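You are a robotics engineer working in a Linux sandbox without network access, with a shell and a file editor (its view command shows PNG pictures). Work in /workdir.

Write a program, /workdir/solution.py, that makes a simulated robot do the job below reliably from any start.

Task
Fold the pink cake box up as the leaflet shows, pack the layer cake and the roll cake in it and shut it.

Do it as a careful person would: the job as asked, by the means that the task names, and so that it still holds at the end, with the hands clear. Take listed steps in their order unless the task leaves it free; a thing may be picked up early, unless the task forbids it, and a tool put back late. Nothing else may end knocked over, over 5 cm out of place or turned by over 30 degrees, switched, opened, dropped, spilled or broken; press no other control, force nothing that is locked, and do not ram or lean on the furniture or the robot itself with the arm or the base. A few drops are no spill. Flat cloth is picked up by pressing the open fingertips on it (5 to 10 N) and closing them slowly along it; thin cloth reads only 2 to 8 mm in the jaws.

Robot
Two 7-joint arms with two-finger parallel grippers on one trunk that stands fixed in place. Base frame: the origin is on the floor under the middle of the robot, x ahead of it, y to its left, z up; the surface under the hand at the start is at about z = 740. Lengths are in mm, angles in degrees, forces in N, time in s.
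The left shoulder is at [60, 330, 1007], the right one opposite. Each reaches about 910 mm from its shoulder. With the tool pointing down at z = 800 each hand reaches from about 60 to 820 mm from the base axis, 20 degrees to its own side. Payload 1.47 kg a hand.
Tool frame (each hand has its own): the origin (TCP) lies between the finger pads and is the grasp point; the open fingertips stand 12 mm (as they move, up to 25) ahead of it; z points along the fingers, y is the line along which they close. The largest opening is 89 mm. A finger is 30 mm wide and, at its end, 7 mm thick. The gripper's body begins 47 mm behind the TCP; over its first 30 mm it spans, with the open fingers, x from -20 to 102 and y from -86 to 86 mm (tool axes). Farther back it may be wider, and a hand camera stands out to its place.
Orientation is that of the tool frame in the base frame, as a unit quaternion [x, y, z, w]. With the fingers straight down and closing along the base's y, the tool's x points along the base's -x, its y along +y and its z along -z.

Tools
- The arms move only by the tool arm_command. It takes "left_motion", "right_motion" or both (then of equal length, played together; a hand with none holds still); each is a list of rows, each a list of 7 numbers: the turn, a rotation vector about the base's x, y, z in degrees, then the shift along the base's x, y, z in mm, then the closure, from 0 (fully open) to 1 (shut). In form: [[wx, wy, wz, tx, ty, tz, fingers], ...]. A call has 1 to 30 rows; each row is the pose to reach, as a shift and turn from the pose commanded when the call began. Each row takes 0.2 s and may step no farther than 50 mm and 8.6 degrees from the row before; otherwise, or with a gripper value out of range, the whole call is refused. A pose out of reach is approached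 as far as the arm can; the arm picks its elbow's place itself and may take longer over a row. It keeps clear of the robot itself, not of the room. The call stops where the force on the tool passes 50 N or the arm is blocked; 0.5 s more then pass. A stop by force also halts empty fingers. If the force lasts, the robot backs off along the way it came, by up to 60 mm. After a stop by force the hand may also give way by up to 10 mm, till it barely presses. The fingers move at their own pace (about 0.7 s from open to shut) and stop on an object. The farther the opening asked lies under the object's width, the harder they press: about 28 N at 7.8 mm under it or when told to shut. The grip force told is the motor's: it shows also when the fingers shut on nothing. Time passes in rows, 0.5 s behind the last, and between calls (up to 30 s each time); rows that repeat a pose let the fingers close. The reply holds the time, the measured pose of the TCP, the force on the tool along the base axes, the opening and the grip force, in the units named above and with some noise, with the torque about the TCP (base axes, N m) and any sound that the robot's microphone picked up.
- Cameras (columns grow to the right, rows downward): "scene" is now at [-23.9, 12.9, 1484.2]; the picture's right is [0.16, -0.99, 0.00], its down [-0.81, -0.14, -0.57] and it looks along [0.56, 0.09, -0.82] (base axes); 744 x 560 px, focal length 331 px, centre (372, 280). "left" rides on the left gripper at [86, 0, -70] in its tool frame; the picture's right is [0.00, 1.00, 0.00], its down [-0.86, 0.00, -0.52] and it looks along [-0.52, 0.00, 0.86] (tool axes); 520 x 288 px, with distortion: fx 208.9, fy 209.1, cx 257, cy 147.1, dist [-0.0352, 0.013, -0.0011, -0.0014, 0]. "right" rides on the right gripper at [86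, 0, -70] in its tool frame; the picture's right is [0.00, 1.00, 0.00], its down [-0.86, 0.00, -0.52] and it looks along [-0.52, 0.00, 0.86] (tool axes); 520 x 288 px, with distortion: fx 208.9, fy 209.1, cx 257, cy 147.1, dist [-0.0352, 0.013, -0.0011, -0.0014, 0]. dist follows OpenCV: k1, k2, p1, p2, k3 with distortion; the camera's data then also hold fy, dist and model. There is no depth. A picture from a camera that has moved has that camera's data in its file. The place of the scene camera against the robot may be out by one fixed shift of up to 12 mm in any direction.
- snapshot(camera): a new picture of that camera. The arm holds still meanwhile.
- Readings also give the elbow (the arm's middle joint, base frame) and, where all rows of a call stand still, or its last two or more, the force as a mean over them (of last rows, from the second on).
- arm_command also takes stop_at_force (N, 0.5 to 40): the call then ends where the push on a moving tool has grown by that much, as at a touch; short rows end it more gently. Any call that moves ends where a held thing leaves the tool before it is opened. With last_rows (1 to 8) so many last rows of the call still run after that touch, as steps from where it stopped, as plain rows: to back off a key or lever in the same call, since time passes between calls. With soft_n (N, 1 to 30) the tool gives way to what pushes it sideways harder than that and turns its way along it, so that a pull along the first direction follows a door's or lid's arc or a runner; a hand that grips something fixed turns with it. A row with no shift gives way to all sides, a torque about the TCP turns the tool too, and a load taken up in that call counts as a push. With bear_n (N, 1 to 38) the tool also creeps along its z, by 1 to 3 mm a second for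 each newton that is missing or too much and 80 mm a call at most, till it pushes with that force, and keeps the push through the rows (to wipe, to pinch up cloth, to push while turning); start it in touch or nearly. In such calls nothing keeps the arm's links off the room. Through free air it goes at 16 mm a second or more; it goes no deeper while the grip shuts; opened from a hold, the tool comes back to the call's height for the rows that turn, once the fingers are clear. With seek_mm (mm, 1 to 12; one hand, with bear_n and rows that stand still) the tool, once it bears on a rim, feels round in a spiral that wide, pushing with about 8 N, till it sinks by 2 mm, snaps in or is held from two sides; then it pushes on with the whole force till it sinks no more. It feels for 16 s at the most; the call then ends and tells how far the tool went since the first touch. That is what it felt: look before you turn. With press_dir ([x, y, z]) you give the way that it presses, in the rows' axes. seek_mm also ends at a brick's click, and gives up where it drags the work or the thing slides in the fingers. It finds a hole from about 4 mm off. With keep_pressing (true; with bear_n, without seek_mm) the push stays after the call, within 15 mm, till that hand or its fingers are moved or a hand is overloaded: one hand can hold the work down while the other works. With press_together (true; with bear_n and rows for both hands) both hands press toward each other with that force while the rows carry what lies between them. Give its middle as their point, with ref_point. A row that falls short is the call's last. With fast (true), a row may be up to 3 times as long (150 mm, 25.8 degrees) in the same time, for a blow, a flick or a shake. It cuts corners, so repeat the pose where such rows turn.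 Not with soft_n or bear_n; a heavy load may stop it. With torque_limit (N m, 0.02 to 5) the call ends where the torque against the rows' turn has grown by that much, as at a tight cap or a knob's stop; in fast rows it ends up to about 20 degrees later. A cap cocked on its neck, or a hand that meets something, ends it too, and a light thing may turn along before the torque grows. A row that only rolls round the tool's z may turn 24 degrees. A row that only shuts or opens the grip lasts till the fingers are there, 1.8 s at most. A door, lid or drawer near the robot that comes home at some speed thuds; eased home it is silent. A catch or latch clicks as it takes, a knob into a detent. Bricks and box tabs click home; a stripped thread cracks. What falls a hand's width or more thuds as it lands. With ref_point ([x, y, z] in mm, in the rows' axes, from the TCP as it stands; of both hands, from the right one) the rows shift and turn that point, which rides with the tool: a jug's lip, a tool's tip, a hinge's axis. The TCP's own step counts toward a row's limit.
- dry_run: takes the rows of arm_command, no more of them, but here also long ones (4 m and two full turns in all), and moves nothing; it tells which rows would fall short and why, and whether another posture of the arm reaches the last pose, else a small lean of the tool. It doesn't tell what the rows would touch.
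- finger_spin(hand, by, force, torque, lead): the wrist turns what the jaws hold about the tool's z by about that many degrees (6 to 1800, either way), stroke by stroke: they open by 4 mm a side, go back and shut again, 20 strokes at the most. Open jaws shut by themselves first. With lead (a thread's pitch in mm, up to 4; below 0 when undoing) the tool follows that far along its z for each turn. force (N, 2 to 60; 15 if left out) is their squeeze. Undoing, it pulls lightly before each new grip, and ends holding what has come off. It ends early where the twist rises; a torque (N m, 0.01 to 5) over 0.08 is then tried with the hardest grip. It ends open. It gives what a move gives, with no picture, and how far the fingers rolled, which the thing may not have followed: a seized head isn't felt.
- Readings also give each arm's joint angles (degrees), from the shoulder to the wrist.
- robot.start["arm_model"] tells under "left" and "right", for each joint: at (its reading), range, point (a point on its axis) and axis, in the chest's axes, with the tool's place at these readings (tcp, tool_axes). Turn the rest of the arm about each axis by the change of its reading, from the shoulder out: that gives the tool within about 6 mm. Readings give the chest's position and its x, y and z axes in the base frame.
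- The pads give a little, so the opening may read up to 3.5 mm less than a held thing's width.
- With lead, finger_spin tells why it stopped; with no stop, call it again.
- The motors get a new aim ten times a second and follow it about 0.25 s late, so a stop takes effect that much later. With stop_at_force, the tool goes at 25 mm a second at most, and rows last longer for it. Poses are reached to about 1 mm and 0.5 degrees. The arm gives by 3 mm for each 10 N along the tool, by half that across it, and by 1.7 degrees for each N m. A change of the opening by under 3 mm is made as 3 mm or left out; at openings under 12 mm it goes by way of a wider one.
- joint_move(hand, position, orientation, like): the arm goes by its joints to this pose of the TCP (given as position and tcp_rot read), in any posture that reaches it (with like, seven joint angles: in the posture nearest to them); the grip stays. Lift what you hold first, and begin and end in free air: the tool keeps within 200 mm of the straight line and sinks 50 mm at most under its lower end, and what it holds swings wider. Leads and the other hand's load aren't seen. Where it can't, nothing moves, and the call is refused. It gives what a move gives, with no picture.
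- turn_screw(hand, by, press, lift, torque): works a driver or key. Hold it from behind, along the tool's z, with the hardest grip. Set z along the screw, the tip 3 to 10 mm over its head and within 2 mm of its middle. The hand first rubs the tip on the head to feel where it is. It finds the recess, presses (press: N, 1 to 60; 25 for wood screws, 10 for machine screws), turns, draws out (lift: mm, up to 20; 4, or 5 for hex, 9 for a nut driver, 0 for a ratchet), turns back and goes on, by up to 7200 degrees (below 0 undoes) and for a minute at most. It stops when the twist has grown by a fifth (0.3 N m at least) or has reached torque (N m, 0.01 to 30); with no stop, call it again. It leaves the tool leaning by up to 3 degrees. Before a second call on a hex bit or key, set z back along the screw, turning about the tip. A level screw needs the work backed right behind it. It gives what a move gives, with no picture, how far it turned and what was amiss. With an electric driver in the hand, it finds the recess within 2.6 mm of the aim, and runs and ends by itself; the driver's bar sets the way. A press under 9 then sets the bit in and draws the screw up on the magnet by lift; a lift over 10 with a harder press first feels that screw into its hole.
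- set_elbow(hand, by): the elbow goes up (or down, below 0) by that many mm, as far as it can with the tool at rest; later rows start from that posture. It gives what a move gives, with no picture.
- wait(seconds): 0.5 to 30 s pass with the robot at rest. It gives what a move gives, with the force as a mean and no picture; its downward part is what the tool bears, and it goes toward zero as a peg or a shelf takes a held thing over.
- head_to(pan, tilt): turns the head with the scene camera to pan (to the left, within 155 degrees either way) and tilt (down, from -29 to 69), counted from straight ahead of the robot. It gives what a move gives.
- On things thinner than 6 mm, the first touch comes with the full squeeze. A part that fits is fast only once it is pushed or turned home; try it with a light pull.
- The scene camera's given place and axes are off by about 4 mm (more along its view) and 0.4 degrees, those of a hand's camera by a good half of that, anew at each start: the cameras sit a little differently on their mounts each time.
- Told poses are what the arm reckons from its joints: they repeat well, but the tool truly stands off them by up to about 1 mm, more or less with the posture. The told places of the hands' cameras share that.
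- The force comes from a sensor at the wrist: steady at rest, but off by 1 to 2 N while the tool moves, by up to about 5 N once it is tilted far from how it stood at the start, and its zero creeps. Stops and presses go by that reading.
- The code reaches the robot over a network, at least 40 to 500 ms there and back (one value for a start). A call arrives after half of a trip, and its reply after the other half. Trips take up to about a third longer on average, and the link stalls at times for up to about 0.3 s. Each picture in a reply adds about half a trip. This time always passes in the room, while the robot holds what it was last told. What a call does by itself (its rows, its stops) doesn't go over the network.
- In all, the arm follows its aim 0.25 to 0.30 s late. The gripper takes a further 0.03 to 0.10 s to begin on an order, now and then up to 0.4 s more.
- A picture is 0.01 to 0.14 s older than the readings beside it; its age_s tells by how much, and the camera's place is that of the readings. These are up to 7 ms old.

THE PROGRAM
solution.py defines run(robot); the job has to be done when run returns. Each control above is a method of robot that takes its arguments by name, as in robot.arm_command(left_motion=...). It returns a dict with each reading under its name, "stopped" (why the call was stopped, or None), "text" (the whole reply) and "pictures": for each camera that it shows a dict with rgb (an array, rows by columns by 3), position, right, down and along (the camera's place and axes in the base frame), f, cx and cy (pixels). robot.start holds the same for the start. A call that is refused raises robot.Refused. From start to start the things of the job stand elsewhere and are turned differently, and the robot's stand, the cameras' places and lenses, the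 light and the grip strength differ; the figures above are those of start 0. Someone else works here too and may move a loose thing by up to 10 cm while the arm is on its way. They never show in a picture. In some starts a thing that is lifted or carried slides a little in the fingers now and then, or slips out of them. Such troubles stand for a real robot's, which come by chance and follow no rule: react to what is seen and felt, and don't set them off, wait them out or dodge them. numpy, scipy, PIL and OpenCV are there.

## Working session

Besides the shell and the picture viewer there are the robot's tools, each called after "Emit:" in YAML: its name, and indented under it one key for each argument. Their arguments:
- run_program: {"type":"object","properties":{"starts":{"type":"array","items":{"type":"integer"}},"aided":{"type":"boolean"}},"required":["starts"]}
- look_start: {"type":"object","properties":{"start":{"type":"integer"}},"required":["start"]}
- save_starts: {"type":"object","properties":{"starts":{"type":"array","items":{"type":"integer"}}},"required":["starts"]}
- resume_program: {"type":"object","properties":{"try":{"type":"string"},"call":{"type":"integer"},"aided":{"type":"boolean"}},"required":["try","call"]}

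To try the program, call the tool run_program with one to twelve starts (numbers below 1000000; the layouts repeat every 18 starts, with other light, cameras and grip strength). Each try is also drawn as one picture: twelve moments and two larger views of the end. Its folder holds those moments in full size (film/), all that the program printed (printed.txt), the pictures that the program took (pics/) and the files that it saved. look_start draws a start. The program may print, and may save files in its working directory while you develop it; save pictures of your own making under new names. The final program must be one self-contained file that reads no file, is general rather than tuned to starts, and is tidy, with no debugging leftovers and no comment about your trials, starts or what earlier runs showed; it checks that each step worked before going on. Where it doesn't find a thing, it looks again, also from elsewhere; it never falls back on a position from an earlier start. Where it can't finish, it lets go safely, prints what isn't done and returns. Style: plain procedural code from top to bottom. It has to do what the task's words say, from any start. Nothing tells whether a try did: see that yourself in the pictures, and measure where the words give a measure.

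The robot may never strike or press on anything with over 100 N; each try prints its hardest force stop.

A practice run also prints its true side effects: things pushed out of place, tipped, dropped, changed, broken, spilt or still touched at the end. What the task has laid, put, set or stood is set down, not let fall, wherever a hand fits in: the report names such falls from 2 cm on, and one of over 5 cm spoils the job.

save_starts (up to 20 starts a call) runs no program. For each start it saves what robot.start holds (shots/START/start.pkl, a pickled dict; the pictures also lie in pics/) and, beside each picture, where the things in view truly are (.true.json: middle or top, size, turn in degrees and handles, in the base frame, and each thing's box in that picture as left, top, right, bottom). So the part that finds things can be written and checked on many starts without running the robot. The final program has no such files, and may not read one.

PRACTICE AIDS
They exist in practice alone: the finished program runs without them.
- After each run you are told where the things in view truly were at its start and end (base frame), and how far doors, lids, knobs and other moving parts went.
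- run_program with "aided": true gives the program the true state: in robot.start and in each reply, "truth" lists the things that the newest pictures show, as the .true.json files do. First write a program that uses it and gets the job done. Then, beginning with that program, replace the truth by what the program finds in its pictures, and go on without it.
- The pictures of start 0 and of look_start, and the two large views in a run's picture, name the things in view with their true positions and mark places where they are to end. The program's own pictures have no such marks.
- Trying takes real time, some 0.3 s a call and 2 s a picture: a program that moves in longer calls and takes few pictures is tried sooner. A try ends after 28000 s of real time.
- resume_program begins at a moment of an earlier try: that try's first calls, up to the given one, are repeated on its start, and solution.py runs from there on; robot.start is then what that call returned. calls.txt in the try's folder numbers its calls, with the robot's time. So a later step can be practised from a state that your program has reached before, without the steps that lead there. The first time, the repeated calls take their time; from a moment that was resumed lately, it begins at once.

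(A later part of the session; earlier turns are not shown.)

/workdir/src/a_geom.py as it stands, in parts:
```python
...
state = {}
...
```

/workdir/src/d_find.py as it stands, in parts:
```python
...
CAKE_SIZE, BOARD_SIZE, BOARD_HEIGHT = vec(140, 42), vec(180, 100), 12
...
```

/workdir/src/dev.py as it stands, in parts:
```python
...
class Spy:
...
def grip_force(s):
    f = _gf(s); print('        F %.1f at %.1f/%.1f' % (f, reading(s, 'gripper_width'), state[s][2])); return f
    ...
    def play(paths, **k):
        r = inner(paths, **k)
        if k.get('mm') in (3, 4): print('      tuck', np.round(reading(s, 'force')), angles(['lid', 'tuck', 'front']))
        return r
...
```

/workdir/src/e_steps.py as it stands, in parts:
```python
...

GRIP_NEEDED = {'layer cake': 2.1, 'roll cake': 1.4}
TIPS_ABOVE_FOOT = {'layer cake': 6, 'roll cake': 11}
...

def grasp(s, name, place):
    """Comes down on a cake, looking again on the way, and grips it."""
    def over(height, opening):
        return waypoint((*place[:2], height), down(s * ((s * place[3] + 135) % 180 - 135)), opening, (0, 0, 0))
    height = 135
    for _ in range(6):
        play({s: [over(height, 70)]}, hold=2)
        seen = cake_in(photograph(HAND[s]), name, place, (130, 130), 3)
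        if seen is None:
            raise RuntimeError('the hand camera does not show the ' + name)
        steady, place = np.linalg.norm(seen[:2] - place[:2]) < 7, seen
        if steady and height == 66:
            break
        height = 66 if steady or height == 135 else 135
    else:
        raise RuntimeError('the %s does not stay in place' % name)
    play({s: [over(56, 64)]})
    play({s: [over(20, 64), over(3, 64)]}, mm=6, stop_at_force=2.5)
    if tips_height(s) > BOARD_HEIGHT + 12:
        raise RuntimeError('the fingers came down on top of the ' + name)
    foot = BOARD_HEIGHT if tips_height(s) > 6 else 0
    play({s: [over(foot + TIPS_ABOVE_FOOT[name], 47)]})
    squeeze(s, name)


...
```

```bash
cd /workdir && python3 - <<'EOF'
p='src/e_steps.py'; s=open(p).read()
a=s.index("GRIP_NEEDED ="); b=s.index("def grasp(")
s=s[:a]+'''SQUEEZE = {'layer cake': 9.4, 'roll cake': 4.4}
GRIP_NEEDED = {'layer cake': 2.5, 'roll cake': 1.0}
TIPS_ABOVE_FOOT = {'layer cake': 6, 'roll cake': 11}


def squeeze(s, name):
    """Grips the cake between the open fingers, no harder than it needs; a slack grip is taken anew."""
    position, R, _ = state[s]
    for closer in (0, 0, 0, 1, 1, 2, 3, 5, 7):
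        play({s: [(position, R, 47)]}, hold=2)
        play({s: [(position, R, CAKE_SIZE[1] - SQUEEZE[name] - closer)]}, hold=6)
        if grip_force(s) > GRIP_NEEDED[name]:
            return
    raise RuntimeError('the fingers do not feel the ' + name)


'''+s[b:]
open(p,'w').write(s)
EOF
grep -h "side view" runs/121_*/dev.txt; cat tmp/off.py; ls runs/121_start11/pics | tail -12; cat mos.py
```

```text
   side view: lid 89.0 True true 90.9 None 89.3
   side view: lid 91.1 True true 91.0 None 89.3
   side view: lid 90.4 True true 90.9 None 89.4
   side view: lid 94.1 False true 90.8 None 89.3
   side view: lid 93.7 False true 90.8 None 89.3
   side view: lid 95.1 False true 90.9 None 89.3
   side view: lid 94.6 False true 90.9 None 89.3
   side view: lid 94.8 False true 90.9 None 89.4
   side view: lid 93.6 True true 90.9 None 89.3
   side view: lid 90.9 True true 90.8 None 89.2
   side view: lid 93.1 True true 90.9 None 89.3
   side view: lid 101.9 True true 90.8 None 89.3
   side view: lid 90.4 True true 90.9 None 89.4
   side view: lid 92.6 False true 91.1 None 89.5
   side view: lid 92.8 False true 91.1 None 89.5
   side view: lid 92.9 True true 91.1 None 89.5
   side view: lid 90.5 True true 91.3 None 89.7
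   side view: lid 91.1 True true 90.9 None 89.3
import pickle,json,glob,sys,time
exec(open('/workdir/solution.py').read().split('# ---- practice')[0])
np.set_printoptions(precision=1, suppress=True, linewidth=200)
def load_run(run):
    L=pickle.load(open(f'/workdir/runs/{run}/log.pkl','rb'))
    files=[f for f in sorted(glob.glob(f'/workdir/runs/{run}/pics/*.png')) if '/000_' not in f]
    for l,f in zip(L,files): l['file']=f
    return L
def picture(l):
    p=json.load(open(l['file'][:-4]+'.json')); p['rgb']=cv2.imread(l['file'])[...,::-1].copy(); return p
class Fake:
    Refused=KeyError
    def __init__(s,l): s.l=l
    def snapshot(s,camera): return dict(pictures={camera:picture(s.l)})
def restore(l):
    state.clear(); state.update(pickle.loads(pickle.dumps(l['state']))); state['robot']=Fake(l); state.setdefault('woods',{})
454_scene.json
454_scene.png
456_left.json
456_left.png
458_scene.json
458_scene.png
468_scene.json
468_scene.png
469_left.json
469_left.png
470_right.json
470_right.png
import sys,cv2,numpy as np,glob
# mos.py run idx...   (idx = number in the order of pictures taken by the program)
run=sys.argv[1]; ims=[]
files=[f for f in sorted(glob.glob(f'runs/{run}/pics/*.png')) if '/000_' not in f]
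for k in sys.argv[2:]:
    f=files[int(k)]; im=cv2.imread(f)
    if 'scene' in f: im=cv2.resize(im[130:400,192:552],(520,390),interpolation=cv2.INTER_CUBIC)
    else: im=np.vstack([im,np.zeros((102,520,3),np.uint8)])
    cv2.putText(im,k+' '+f[-14:-4],(5,18),0,0.5,(0,255,255),1); ims.append(im)
n=3 if len(ims)>4 else 2
while len(ims)%n: ims.append(np.zeros_like(ims[0]))
cv2.imwrite('tmp/m.png',np.vstack([np.hstack(ims[i:i+n]) for i in range(0,len(ims),n)]))
```

```bash
cd /workdir && cat build.sh && wc -l src/*.py && cat src/a_geom.py src/b_arm.py
```

```text
#!/bin/bash
cd /workdir/src; cat a_geom.py b_arm.py c_eyes.py d_find.py e_steps.py f_run.py > ../solution.py
if [ -n "$1" ]; then cat dev.py >> ../solution.py; echo "USE_TRUTH = $1" >> ../solution.py; fi
if [ -n "$2" ]; then cat ../$2 >> ../solution.py; fi
cd ..; python3 -c "exec(open('solution.py').read())"
   92 src/a_geom.py
  197 src/b_arm.py
  104 src/c_eyes.py
  158 src/d_find.py
  135 src/dev.py
  463 src/e_steps.py
  133 src/f_run.py
 1282 total
"""Folds a roll-end cake box from its flat blank, packs two cakes in it and shuts it.

Places on the box are given in its own frame: u toward the lid, v to the left, h up from
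the table, with the origin under the middle of its base. A side s is +1 (left) or -1 (right).
"""
import re

import cv2
import numpy as np
from scipy.spatial.transform import Rotation

TABLE = 740.0
HAND = {1: 'left', -1: 'right'}
state = {}


def vec(*numbers):
    return np.array(numbers, float)


def unit(v):
    return np.asarray(v, float) / np.linalg.norm(v)


def rot(axis, degrees):
    return cv2.Rodrigues(unit(axis) * np.radians(degrees))[0]


def turn(degrees):
    return rot((0, 0, 1), degrees)


def cos_sin(degrees):
    return np.cos(np.radians(degrees)), np.sin(np.radians(degrees))


# ---------------------------------------------------------------- the blank

def both_sides(half):
    return np.vstack([half, half[::-1] * (1, -1)])


def blank_panels():
    """Name: (parent, point on the crease, crease direction, outline in the flat blank)."""
    panels = {
        'base': (None, None, None, both_sides(vec((-63.6, 95.8), (63.6, 95.8)))),
        'front': ('base', (-63.6, 0), (0, 1),
                  both_sides(vec((-63.6, 93.4), (-121.5, 93.4), (-121.5, 10), (-114, 7), (-111.5, 0)))),
        'back': ('base', (63.6, 0), (0, -1), both_sides(vec((63.6, 93.4), (121.5, 93.4)))),
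        'lid': ('back', (121.5, 0), (0, -1), both_sides(vec((121.5, 87.5), (245.7, 87.5)))),
        'tuck': ('lid', (245.7, 0), (0, -1), both_sides(vec((245.7, 84), (280, 84), (293, 77), (299, 62)))),
    }
    ear = vec((65, 93.4), (66, 150), (70, 153.5), (104, 153.5), (118, 128), (120.5, 93.4))
    wing = vec((123, 87.5), (129, 105), (143, 119), (160, 130), (176, 137.5), (224, 137.5), (242, 87.5))
    for s, side in HAND.items():
        for name, parent, v, outline in (
                ('front ear', 'front', 93.4, ear * (-1, 1)),
                ('back ear', 'back', 93.4, ear),
                ('wing', 'lid', 87.5, wing),
                ('outer', 'base', 95.8, vec((-64.5, 95.8), (-64.5, 153.8), (64.5, 153.8), (64.5, 95.8))),
                ('top', side + ' outer', 153.8, vec((-61, 153.8), (-61, 158.6), (61, 158.6), (61, 153.8))),
                ('inner', side + ' top', 158.6, vec((-61, 158.6), (-58.5, 215.5), (58.5, 215.5), (61, 158.6)))):
            panels[side + ' ' + name] = (parent, (0, s * v), (s, 0), outline * (1, s))
    return panels


PANELS = blank_panels()


def panel_frames(folds):
    """Turn and shift of each panel in the box frame, for these fold angles."""
    frames = {'base': (np.eye(3), vec(0, 0, 1))}
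    for name, (parent, point, axis, _) in PANELS.items():
        if parent and folds.get(name):
            R0, t0 = frames[parent]
            R, p = rot((*axis, 0), folds[name]), vec(*point, 0)
            frames[name] = (R0 @ R, t0 + R0 @ (p - R @ p))
        elif parent:
            frames[name] = frames[parent]
    return frames


def on_panel(name, folds, u, v):
    """Where a point of the flat blank lies once folded, and the axes of its panel."""
    R, t = panel_frames(folds)[name]
    return R @ vec(u, v, 0) + t, R


def box_faces(pose, folds):
    """The panels' outlines in the base frame, for a box at pose (x, y, yaw)."""
    B, centre = turn(pose[2]), vec(pose[0], pose[1], TABLE)
    return [PANELS[name][3] @ (B @ R)[:, :2].T + (B @ t + centre) for name, (R, t) in panel_frames(folds).items()]


# ---------------------------------------------------------------- the arms

JOINT_POINTS = vec((0, 0, 0), (0, 0, 0), (0, 0, 293), (52.5, 0, 293), (-25, 0, 635.5), (-25, 0, 635.5), (-101, 0, 732.5))
JOINT_RANGE = vec((-172, -113, -172, 0, -172, -92, -172), (172, 115, 172, 178, 172, 175, 172))


def call(control, **arguments):
    state['reading'] = getattr(state['robot'], control)(**arguments)
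    return state['reading']


def reading(s, name):
    return state['reading'][HAND[s] + '_' + name]


def measured(s):
    return vec(*reading(s, 'position')), Rotation.from_quat(reading(s, 'tcp_rot')).as_matrix()


def resync(s):
    state[s] = (*measured(s), state[s][2])


def tip_ahead(opening):
    """How far the fingertips stand ahead of the TCP."""
    return np.sqrt(55 ** 2 - (opening / 2 - 9) ** 2) - 29.84


def tips_height(s):
    return measured(s)[0][2] - tip_ahead(reading(s, 'gripper_width')) - TABLE


def grip_force(s):
    return np.mean([call('wait', seconds=0.5)[HAND[s] + '_gripper_force'] for _ in range(3)])


def holds_cake(s):
    return reading(s, 'gripper_width') > 20 and grip_force(s) > 0.6


def down(yaw=0, pitch=0, roll=0):
    """Tool pointing down with its x toward yaw, then pitched and rolled about its own axes."""
    return turn(yaw) @ np.diag((1., -1, -1)) @ rot((0, 1, 0), pitch) @ rot((1, 0, 0), roll)


def lean(yaw, toward_u=0, toward_v=0):
    """Tool pointing down with its x toward yaw, its body leaning by these angles."""
    slope = np.tan(np.radians((toward_u, toward_v)))
    tilt = np.degrees(np.arctan(np.hypot(*slope)))
    return rot((-slope[1], slope[0], 0), tilt) @ down(yaw) if tilt else down(yaw)


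def waypoint(tip, R, opening=0, pose=None):
    """TCP pose that brings the middle of the fingertips to a place in the box frame."""
    x, y, yaw = state['pose'] if pose is None else pose
    R = turn(yaw) @ R
    return vec(x, y, TABLE) + turn(yaw) @ vec(*tip) - R[:, 2] * tip_ahead(opening), R, opening


def rotation_between(first, second):
    return Rotation.from_matrix(second @ first.T).as_rotvec()


def rows_through(paths, mm, deg):
    """Cuts the hands' paths into rows of at most mm and deg, in step with each other."""
    rows, last = [], {s: state[s] for s in paths}
    for goals in zip(*paths.values()):
        goals = dict(zip(paths, goals))
        turns = {s: rotation_between(last[s][1], goals[s][1]) for s in paths}
        count = int(np.ceil(max(max(np.linalg.norm(goals[s][0] - last[s][0]) / mm,
                                    np.degrees(np.linalg.norm(turns[s])) / deg, 0.5) for s in paths) - 1e-6))
        for t in np.arange(1, count + 1) / count:
            rows.append({s: (last[s][0] + t * (goals[s][0] - last[s][0]),
                             Rotation.from_rotvec(t * turns[s]).as_matrix() @ last[s][1], goals[s][2]) for s in paths})
        last = goals
    return rows


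def play(paths, mm=40, deg=8, hold=0, loaded=False, **options):
    """Moves the hands along {side: TCP waypoints}. True if a touch ended the move."""
    rows = rows_through(paths, mm, deg)
    rows += rows[-1:] * hold
    while rows:
        part, rows = rows[:30], rows[30:]
        motions = {HAND[s] + '_motion': [
            [*np.degrees(rotation_between(state[s][1], row[s][1])).tolist(),
             *(row[s][0] - state[s][0]).tolist(), float(1 - row[s][2] / 89)] for row in part] for s in paths}
        stopped = call('arm_command', **motions, **options)['stopped']
        state.update(part[-1])
        if not stopped and all(np.linalg.norm(measured(s)[0] - state[s][0]) < 12 for s in paths):
            continue
        for s in paths:
            resync(s)
        if stopped and 'as much as was asked' in stopped:
            return True
        if 'left the tool' not in (stopped or '') or (loaded and not any(map(holds_cake, paths))):
            raise RuntimeError(stopped or 'a hand fell short of its pose')
        # Fingers that slide off a flap, or a soft grip that wavers, also count as a thing leaving the tool: carry on.
        rest = part[int(re.search(r'row (\d+)', stopped).group(1)) - 1:] + rows
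        rows = rows_through({s: [row[s] for row in rest] for s in paths}, mm, deg)
    return False


def path(s, poses, **options):
    """Moves one hand along (fingertips, tool axes[, opening]) poses in the box frame."""
    return play({s: [waypoint(*pose) for pose in poses]}, **options)


def shift(s, offset, opening=None, **options):
    position, R = measured(s)
    return play({s: [(position + offset, R, state[s][2] if opening is None else opening)]}, **options)


def forward(s, angles):
    """The TCP's pose and the joints' points and axes for these joint angles."""
    R, t, points, axes = np.eye(3), vec(60, 330 * s, 1007), [], []
    for i, point in enumerate(JOINT_POINTS):
        axis = vec(0, 1, 0) if i % 2 else vec(0, 0, -s)
        points.append(R @ point + t)
        axes.append(R @ axis)
        step = rot(axis, angles[i])
        t, R = R @ (point - step @ point) + t, R @ step
    return R @ vec(-101, 0, 882.3) + t, R @ np.diag((-1., -1, 1)), np.array(points), np.array(axes)


def posture(s, position, R):
    """Elbow-up joint angles for a pose, as far from the twisting joints' limits as can be."""
    found = []
    for wrist in (0, 110, -110):
        angles = vec(-s * np.degrees(np.arctan2(position[1] - 330 * s, position[0] - 60)), 10, 0, 110, 0, 60, wrist)
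        for n in range(80):
            tcp, axes_now, points, axes = forward(s, angles)
            error = np.r_[(position - tcp) / 300, rotation_between(axes_now, R)]
            J = np.vstack([np.cross(axes, tcp - points).T / 300, axes.T])
            inverse = J.T @ np.linalg.inv(J @ J.T + 1e-3 * np.eye(6))
            relax = -np.radians(angles) * vec(0, 0, 0.2, 0, 0.06, 0, 0.02) * (n < 70)
            step = inverse @ (error - J @ relax) + relax
            angles = np.clip(angles + np.degrees(step / max(1, np.abs(step).max() / 0.4)), *JOINT_RANGE)
        found.append((3e4 * np.linalg.norm(error) + np.abs(angles) @ vec(0, 0, 1, 0, 0.5, 0, 0.3), angles.tolist()))
    return min(found)[1]


def swing(s, goal):
    """Goes through free air by the joints, which also brings the arm into a good posture."""
    position, R, _ = goal
    call('joint_move', hand=HAND[s], position=position.tolist(),
         orientation=Rotation.from_matrix(R).as_quat().tolist(), like=posture(s, position, R))
    resync(s)


def park_pose(s):
    x, y, _ = state['pose']
    return waypoint((max(x - 20, 310), y + s * 250, 170), down(), 0, (0, 0, 0))


def park(*sides):
    play({s: [park_pose(s)] for s in sides})


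def aside_pose(s):
    return vec(310, s * 440, 1000), down(), 0


def stand_aside():
    """Takes both hands out of the scene camera's view of the table."""
    for s in HAND:
        if np.linalg.norm(measured(s)[0] - aside_pose(s)[0]) > 10:
            swing(s, aside_pose(s))


def press(s, u, v, R, opening, depth):
    """Feels for the card from above and then bears on it by sinking that much deeper."""
    path(s, [((u, v, 14), R, opening)])
    if not path(s, [((u, v, -6), R, opening)], stop_at_force=3):
        raise RuntimeError('nothing was felt under the fingertips')
    shift(s, vec(0, 0, -depth), mm=5)


def retreat():
    """Lets go of whatever the hands hold and takes them out of the way."""
    def back_off(s):
        resync(s)
        if state[s][0][2] < TABLE + 200:
            if reading(s, 'gripper_width') > 0.8:
                shift(s, vec(0, 0, 0), max(45, min(state[s][2] + 12, 89)), hold=4)
            shift(s, -60 * measured(s)[1][:, 2], mm=20)
            shift(s, vec(0, 0, max(0, TABLE + 240 - measured(s)[0][2])))
        shift(s, vec(0, 0, 0), 0)

    for move in (back_off, lambda s: swing(s, aside_pose(s))):
        for s in sorted(HAND, key=lambda s: -s * measured(s)[0][1]):
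            try:
                move(s)
            except (RuntimeError, state['robot'].Refused) as trouble:
                print('The', HAND[s], 'hand could not move away freely:', trouble)
```

```bash
cd /workdir && cat src/c_eyes.py src/d_find.py
```

```text
# ---------------------------------------------------------------- seeing

FINE = 3
WOOD = vec(0.26, -0.36)


def wood_hue(hues):
    wood = WOOD
    for _ in range(4):
        alike = hues[np.linalg.norm(hues - wood, axis=2) < 0.17]
        wood = np.median(alike, axis=0) if len(alike) > 400 else wood
    return wood


def develop(picture, woods):
    """A picture freed of distortion, with how much each pixel looks like each thing (-1 to 1).

    The table's hue in all pictures of this camera so far (woods) tells its colour cast.
    """
    K = vec((picture['f'], 0, picture['cx']), (0, picture.get('fy', picture['f']), picture['cy']), (0, 0, 1))
    rgb = cv2.undistort(picture['rgb'], K, vec(*picture.get('dist', (0, 0, 0, 0, 0))))
    light = np.log(cv2.GaussianBlur(rgb.astype(np.float32), (0, 0), 0.8) + 4)
    hues = light[..., ::2] - light[..., 1:2]
    woods.append(wood_hue(hues[::3, ::3]))
    red, blue = np.moveaxis(np.float32(hues + WOOD - np.median(woods, axis=0)), 2, 0)
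    lit = (light[..., 0] - 3.8) / 0.3
    likeness = {
        'card': [(blue + 0.13) / 0.2, (red + 0.6 * blue - 0.12) / 0.1, (0.55 - red + blue) / 0.2, (0.68 - red) / 0.15, lit],
        'wood': [(red - blue - 0.24) / 0.12, lit + 1],
        'layer cake': [(red + blue - 0.78) / 0.25, (blue - 0.04) / 0.1],
        'roll cake': [(-red - 0.6 * blue - 0.24) / 0.12, (-0.25 - blue) / 0.15]}
    view = {name: np.clip(np.min(tests, axis=0), -1, 1) for name, tests in likeness.items()}
    for name in CAKE_HEIGHT:
        # A cake tells neither for nor against the box, nor glare for or against a cake.
        view['card'] = np.maximum(view['card'], np.minimum(view[name], 0))
        view[name] = np.maximum(view[name], np.clip((light[..., 1] - 4.85) / 0.2, -1, 0))
    view.update(K=K, eye=vec(*picture['position']), axes=np.column_stack([picture['right'], picture['down'], picture['along']]))
    return view


def project(view, points):
    local = (points - view['eye']) @ view['axes']
    return (local[..., :2] / np.maximum(local[..., 2:], 10)) @ view['K'][:2, :2] + view['K'][:2, 2]


def sample(view, thing, points):
    pixels = project(view, points).astype(np.float32)
    return cv2.remap(view[thing], pixels[..., 0], pixels[..., 1], cv2.INTER_LINEAR, borderValue=0)


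def cover_counter(view, thing, faces):
    """A function that sums the likeness under the silhouette of faces near the given ones."""
    pixels = project(view, np.vstack(faces))
    size = view[thing].shape[::-1]
    low = np.clip(pixels.min(0) - 45, 0, np.subtract(size, 2)).astype(int)
    high = np.clip(pixels.max(0) + 45, low + 2, size).astype(int)
    patch = cv2.resize(view[thing][low[1]:high[1], low[0]:high[0]], None, fx=FINE, fy=FINE)
    ends = np.cumsum([len(face) for face in faces])[:-1]

    def cover(faces):
        corners = (project(view, np.vstack(faces)) - low + 0.5) * FINE - 0.5
        mask = np.zeros(patch.shape, np.uint8)
        for outline in np.split(np.int32(np.round(np.clip(corners, -2e4, 2e4) * 16)), ends):
            cv2.fillPoly(mask, [outline], 1, shift=4)
        count = cv2.countNonZero(mask)
        return cv2.mean(patch, mask)[0] * count / FINE ** 2, count / FINE ** 2
    return cover


def climb(worth, start, steps, halvings=5):
    """Pattern search for the highest worth, along single and paired directions."""
    best, top = vec(*start), worth(vec(*start))
    single = np.diag(vec(*steps))
    paired = [single[i] + s * single[j] for i in range(min(3, len(best))) for j in range(i + 1, len(best)) for s in (1, -1)]
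    for scale in 0.5 ** np.arange(halvings + 1):
        for sweep in range(12):
            before = top
            for direction in list(single) + (paired if sweep else []):
                for sign in (scale, -scale):
                    while (value := worth(best + sign * direction)) > top:
                        best, top = best + sign * direction, value
            if sweep and top - before < 0.5:
                break
    return best


def fit(view, thing, shape, start, steps, pull=0):
    """Fits shape(numbers) to the view; also tells the likeness under its silhouette, summed and as a mean."""
    cover = cover_counter(view, thing, shape(vec(*start)))
    best = climb(lambda numbers: cover(shape(numbers))[0] - np.sum(pull * np.abs(numbers - start)), start, steps)
    worth, pixels = cover(shape(best))
    return best, worth, worth / max(pixels, 1)


def search(view, thing, spots, guess, span, swing_by):
    """The (x, y, yaw) near a guess at which most of these spots have the thing's colour."""
    shifts = np.mgrid[-span[0]:span[0] + 1:8, -span[1]:span[1] + 1:8, 0:1].reshape(3, -1).T + vec(*guess[:2], 0)
    found = []
    for yaw in guess[2] + np.arange(-swing_by, swing_by + 1, 6):
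        worth = sample(view, thing, shifts[:, None] + spots @ turn(yaw).T).sum(1)
        found.append((worth.max(), *shifts[worth.argmax(), :2], yaw))
    return vec(*max(found)[1:])


# ---------------------------------------------------------------- finding things

CAKE_HEIGHT = {'layer cake': 34, 'roll cake': 35}
CAKE_SIZE, BOARD_SIZE, BOARD_HEIGHT = vec(140, 42), vec(180, 100), 12
WELL_SEEN = 0.2


def photograph(camera):
    view = develop(state['robot'].snapshot(camera=camera)['pictures'][camera], state['woods'].setdefault(camera, []))
    if camera == 'scene':
        correct(view, state['correction'])
    else:
        for thing in ('card', 'wood'):
            view[thing][165:, 225:295] = view[thing][225:, 190:330] = view[thing][250:] = 0
    return view


def correct(view, correction):
    view['eye'], view['axes'] = view['eye'] + correction[:3], turn(correction[3]) @ view['axes']
    return view


def card_spots(folds):
    return np.vstack([face + k * (face.mean(0) - face) for face in box_faces((0, 0, 0), folds) for k in (0.15, 0.5)])


def box_in(view, expected, span=120, swing_by=30):
    """The box's pose and folds in a view, and how well it fills its silhouette.

    The named folds are tried both as expected and as they were before; the latter must fit clearly better to win.
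    """
    names = list(expected)

    def folds(angles):
        return {**state['folds'], **dict(zip(names, angles))}

    def best_fit(angles):
        poses = [search(view, 'card', card_spots(folds(angles)), state['pose'], (span, span), swing_by), state['pose']]
        return max((fit(view, 'card', lambda numbers: box_faces(numbers[:3], folds(numbers[3:])), np.r_[pose, angles],
                        [6, 6, 2] + [16] * len(names), vec(0, 0, 0, *[0.2] * len(names))) for pose in poses),
                   key=lambda result: result[1])
    found = best_fit(list(expected.values()))
    before = best_fit([state['folds'].get(name, 0) for name in names]) if names else found
    numbers, _, filled = before if before[1] > found[1] + 60 else found
    return numbers[:3], folds(numbers[3:]), filled


def look(expected=(), span=120, swing_by=30):
    """Updates the box's pose, and the folds that are expected to have changed."""
    for _ in range(2):
        pose, folds, filled = box_in(photograph('scene'), dict(expected), span, swing_by)
        if filled > WELL_SEEN:
            state['pose'], state['folds'] = pose, folds
            return
        stand_aside()
        span, swing_by = 280, 90
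    raise RuntimeError('the box is not to be seen')


def table_edge(view, near):
    """The x of the table's front edge, where the wood ends."""
    xs, ys = np.arange(180, near[0] - 40), near[1] + np.arange(-280, 280, 4)
    points = np.stack(np.broadcast_arrays(xs[:, None], ys, TABLE), -1)
    wood = np.where(sample(view, 'card', points) > -0.5, 0, sample(view, 'wood', points))
    return xs[np.argmin(np.cumsum(wood.sum(1)))] + 3


def survey():
    """Measures the flat blank and the table's edge with a hand camera, and corrects the scene camera by it.

    Two views from opposite sides cancel the errors of the hand camera's mount.
    """
    s, poses, edges = 1 if state['pose'][1] > 40 else -1, [], []
    above = (*state['pose'][:2], 0)
    for way in (1, -1):
        play({s: [waypoint((30, 0, 240), down(), 0, above), waypoint((30, way * 15, 240), down(90 * way, 6), 0, above)]}, hold=2)
        view = photograph(HAND[s])
        poses.append(box_in(view, {})[0])
        edges.append(table_edge(view, poses[-1]))
    park(s)
    if np.linalg.norm(poses[0] - poses[1]) > 20:
        raise RuntimeError('the two views of the blank disagree')
    # Glare can hide the wood near the edge, which only ever makes the edge seem farther.
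    state['pose'], state['edge'] = np.mean(poses, 0), min(np.mean(edges), min(edges) + 4)
    state['correction'] = np.zeros(4)
    view, faces = photograph('scene'), box_faces(state['pose'], {})
    cover = cover_counter(view, 'card', faces)

    def worth(c):
        return cover([(face - view['eye'] - c[:3]) @ turn(c[3]) + view['eye'] for face in faces])[0] - 0.2 * abs(c[2])
    state['correction'] = climb(worth, np.zeros(4), (4, 4, 4, 0.3))


def cake_faces(name, place):
    """The coloured faces of a cake at (x, y, height of its underside, yaw)."""
    if name == 'layer cake':
        half, section = 70, vec((-19.5, 31), (-19.5, 34), (19.5, 34), (19.5, 31))
    else:
        half, section = 69, vec(*[(21 * c, 17.5 + 17.5 * n) for c, n in map(cos_sin, range(0, 360, 30))])
    ends = [np.c_[np.full(len(section), end), section] @ turn(place[3]).T + place[:3] for end in (-half, half)]
    return ends + [vec(ends[0][i - 1], ends[0][i], ends[1][i], ends[1][i - 1]) for i in range(len(section))]


def cake_in(view, name, guess, span, rise=0):
    """Where the view shows the cake near the guess, or None. With rise, its height is fitted too."""
    spots = np.mgrid[-60:61:20, -12:13:12, 0:1].reshape(3, -1).T + vec(0, 0, guess[2] + CAKE_HEIGHT[name] - 3)
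    x, y, yaw = search(view, name, spots, guess[[0, 1, 3]], span, 90)
    place, _, filled = fit(view, name, lambda p: cake_faces(name, p), (x, y, guess[2], yaw), (4, 4, rise, 3))
    return place if filled > WELL_SEEN else None


def find_cake(name):
    """Looks over the whole table with the scene camera, then with the hands' cameras."""
    stand_aside()
    guess = vec(600, 0, TABLE + BOARD_HEIGHT, 0)
    place = cake_in(photograph('scene'), name, guess, (350, 650))
    for s in HAND:
        if place is None:
            play({s: [(vec(520, s * 400, 1080), down(0, 25), 0)]}, hold=2)
            place = cake_in(photograph(HAND[s]), name, guess, (350, 650))
    if place is None:
        raise RuntimeError('the %s is not to be seen' % name)
    return place


def gap(points, place, size):
    """Least distance from the points to a rectangle at (x, y, height, yaw); below 0 inside it."""
    out = np.abs((points[:, :2] - place[:2]) @ turn(place[3])[:2, :2]) - size / 2
    return np.min(np.linalg.norm(np.maximum(out, 0), axis=1) + np.minimum(out.max(1), 0))


def area(u_from, u_to, v_from, v_to):
    return np.mgrid[u_from:u_to:30j, v_from:v_to:50j].reshape(2, -1).T


BLANK = np.vstack([np.linspace(panel[3][i - 1], panel[3][i], 12) for panel in PANELS.values() for i in range(len(panel[3]))])


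def placed(points, pose):
    return points @ turn(pose[2])[:2, :2].T + pose[:2]


def in_box_frame(point):
    return (point[:2] - state['pose'][:2]) @ turn(state['pose'][2])[:2, :2]


def room(pose, card=BLANK, hands=BLANK):
    """How far the card keeps from the boards, and the hands' low reach from the cakes on them."""
    return min(min(gap(placed(card, pose), board, BOARD_SIZE), gap(placed(hands, pose), board, CAKE_SIZE))
               for board in state['boards'].values())


def roomy_pose(xs, y, leeway, card=BLANK, hands=BLANK):
    """A square pose with room to work in, at the farthest of these x and as near to y as can be."""
    return max((vec(x, y + aside, 0) for x in xs for aside in range(-leeway, leeway + 1, 6)),
               key=lambda pose: min(room(pose, card, hands), 22) + 0.03 * pose[0] - 0.1 * abs(pose[1] - y))
```

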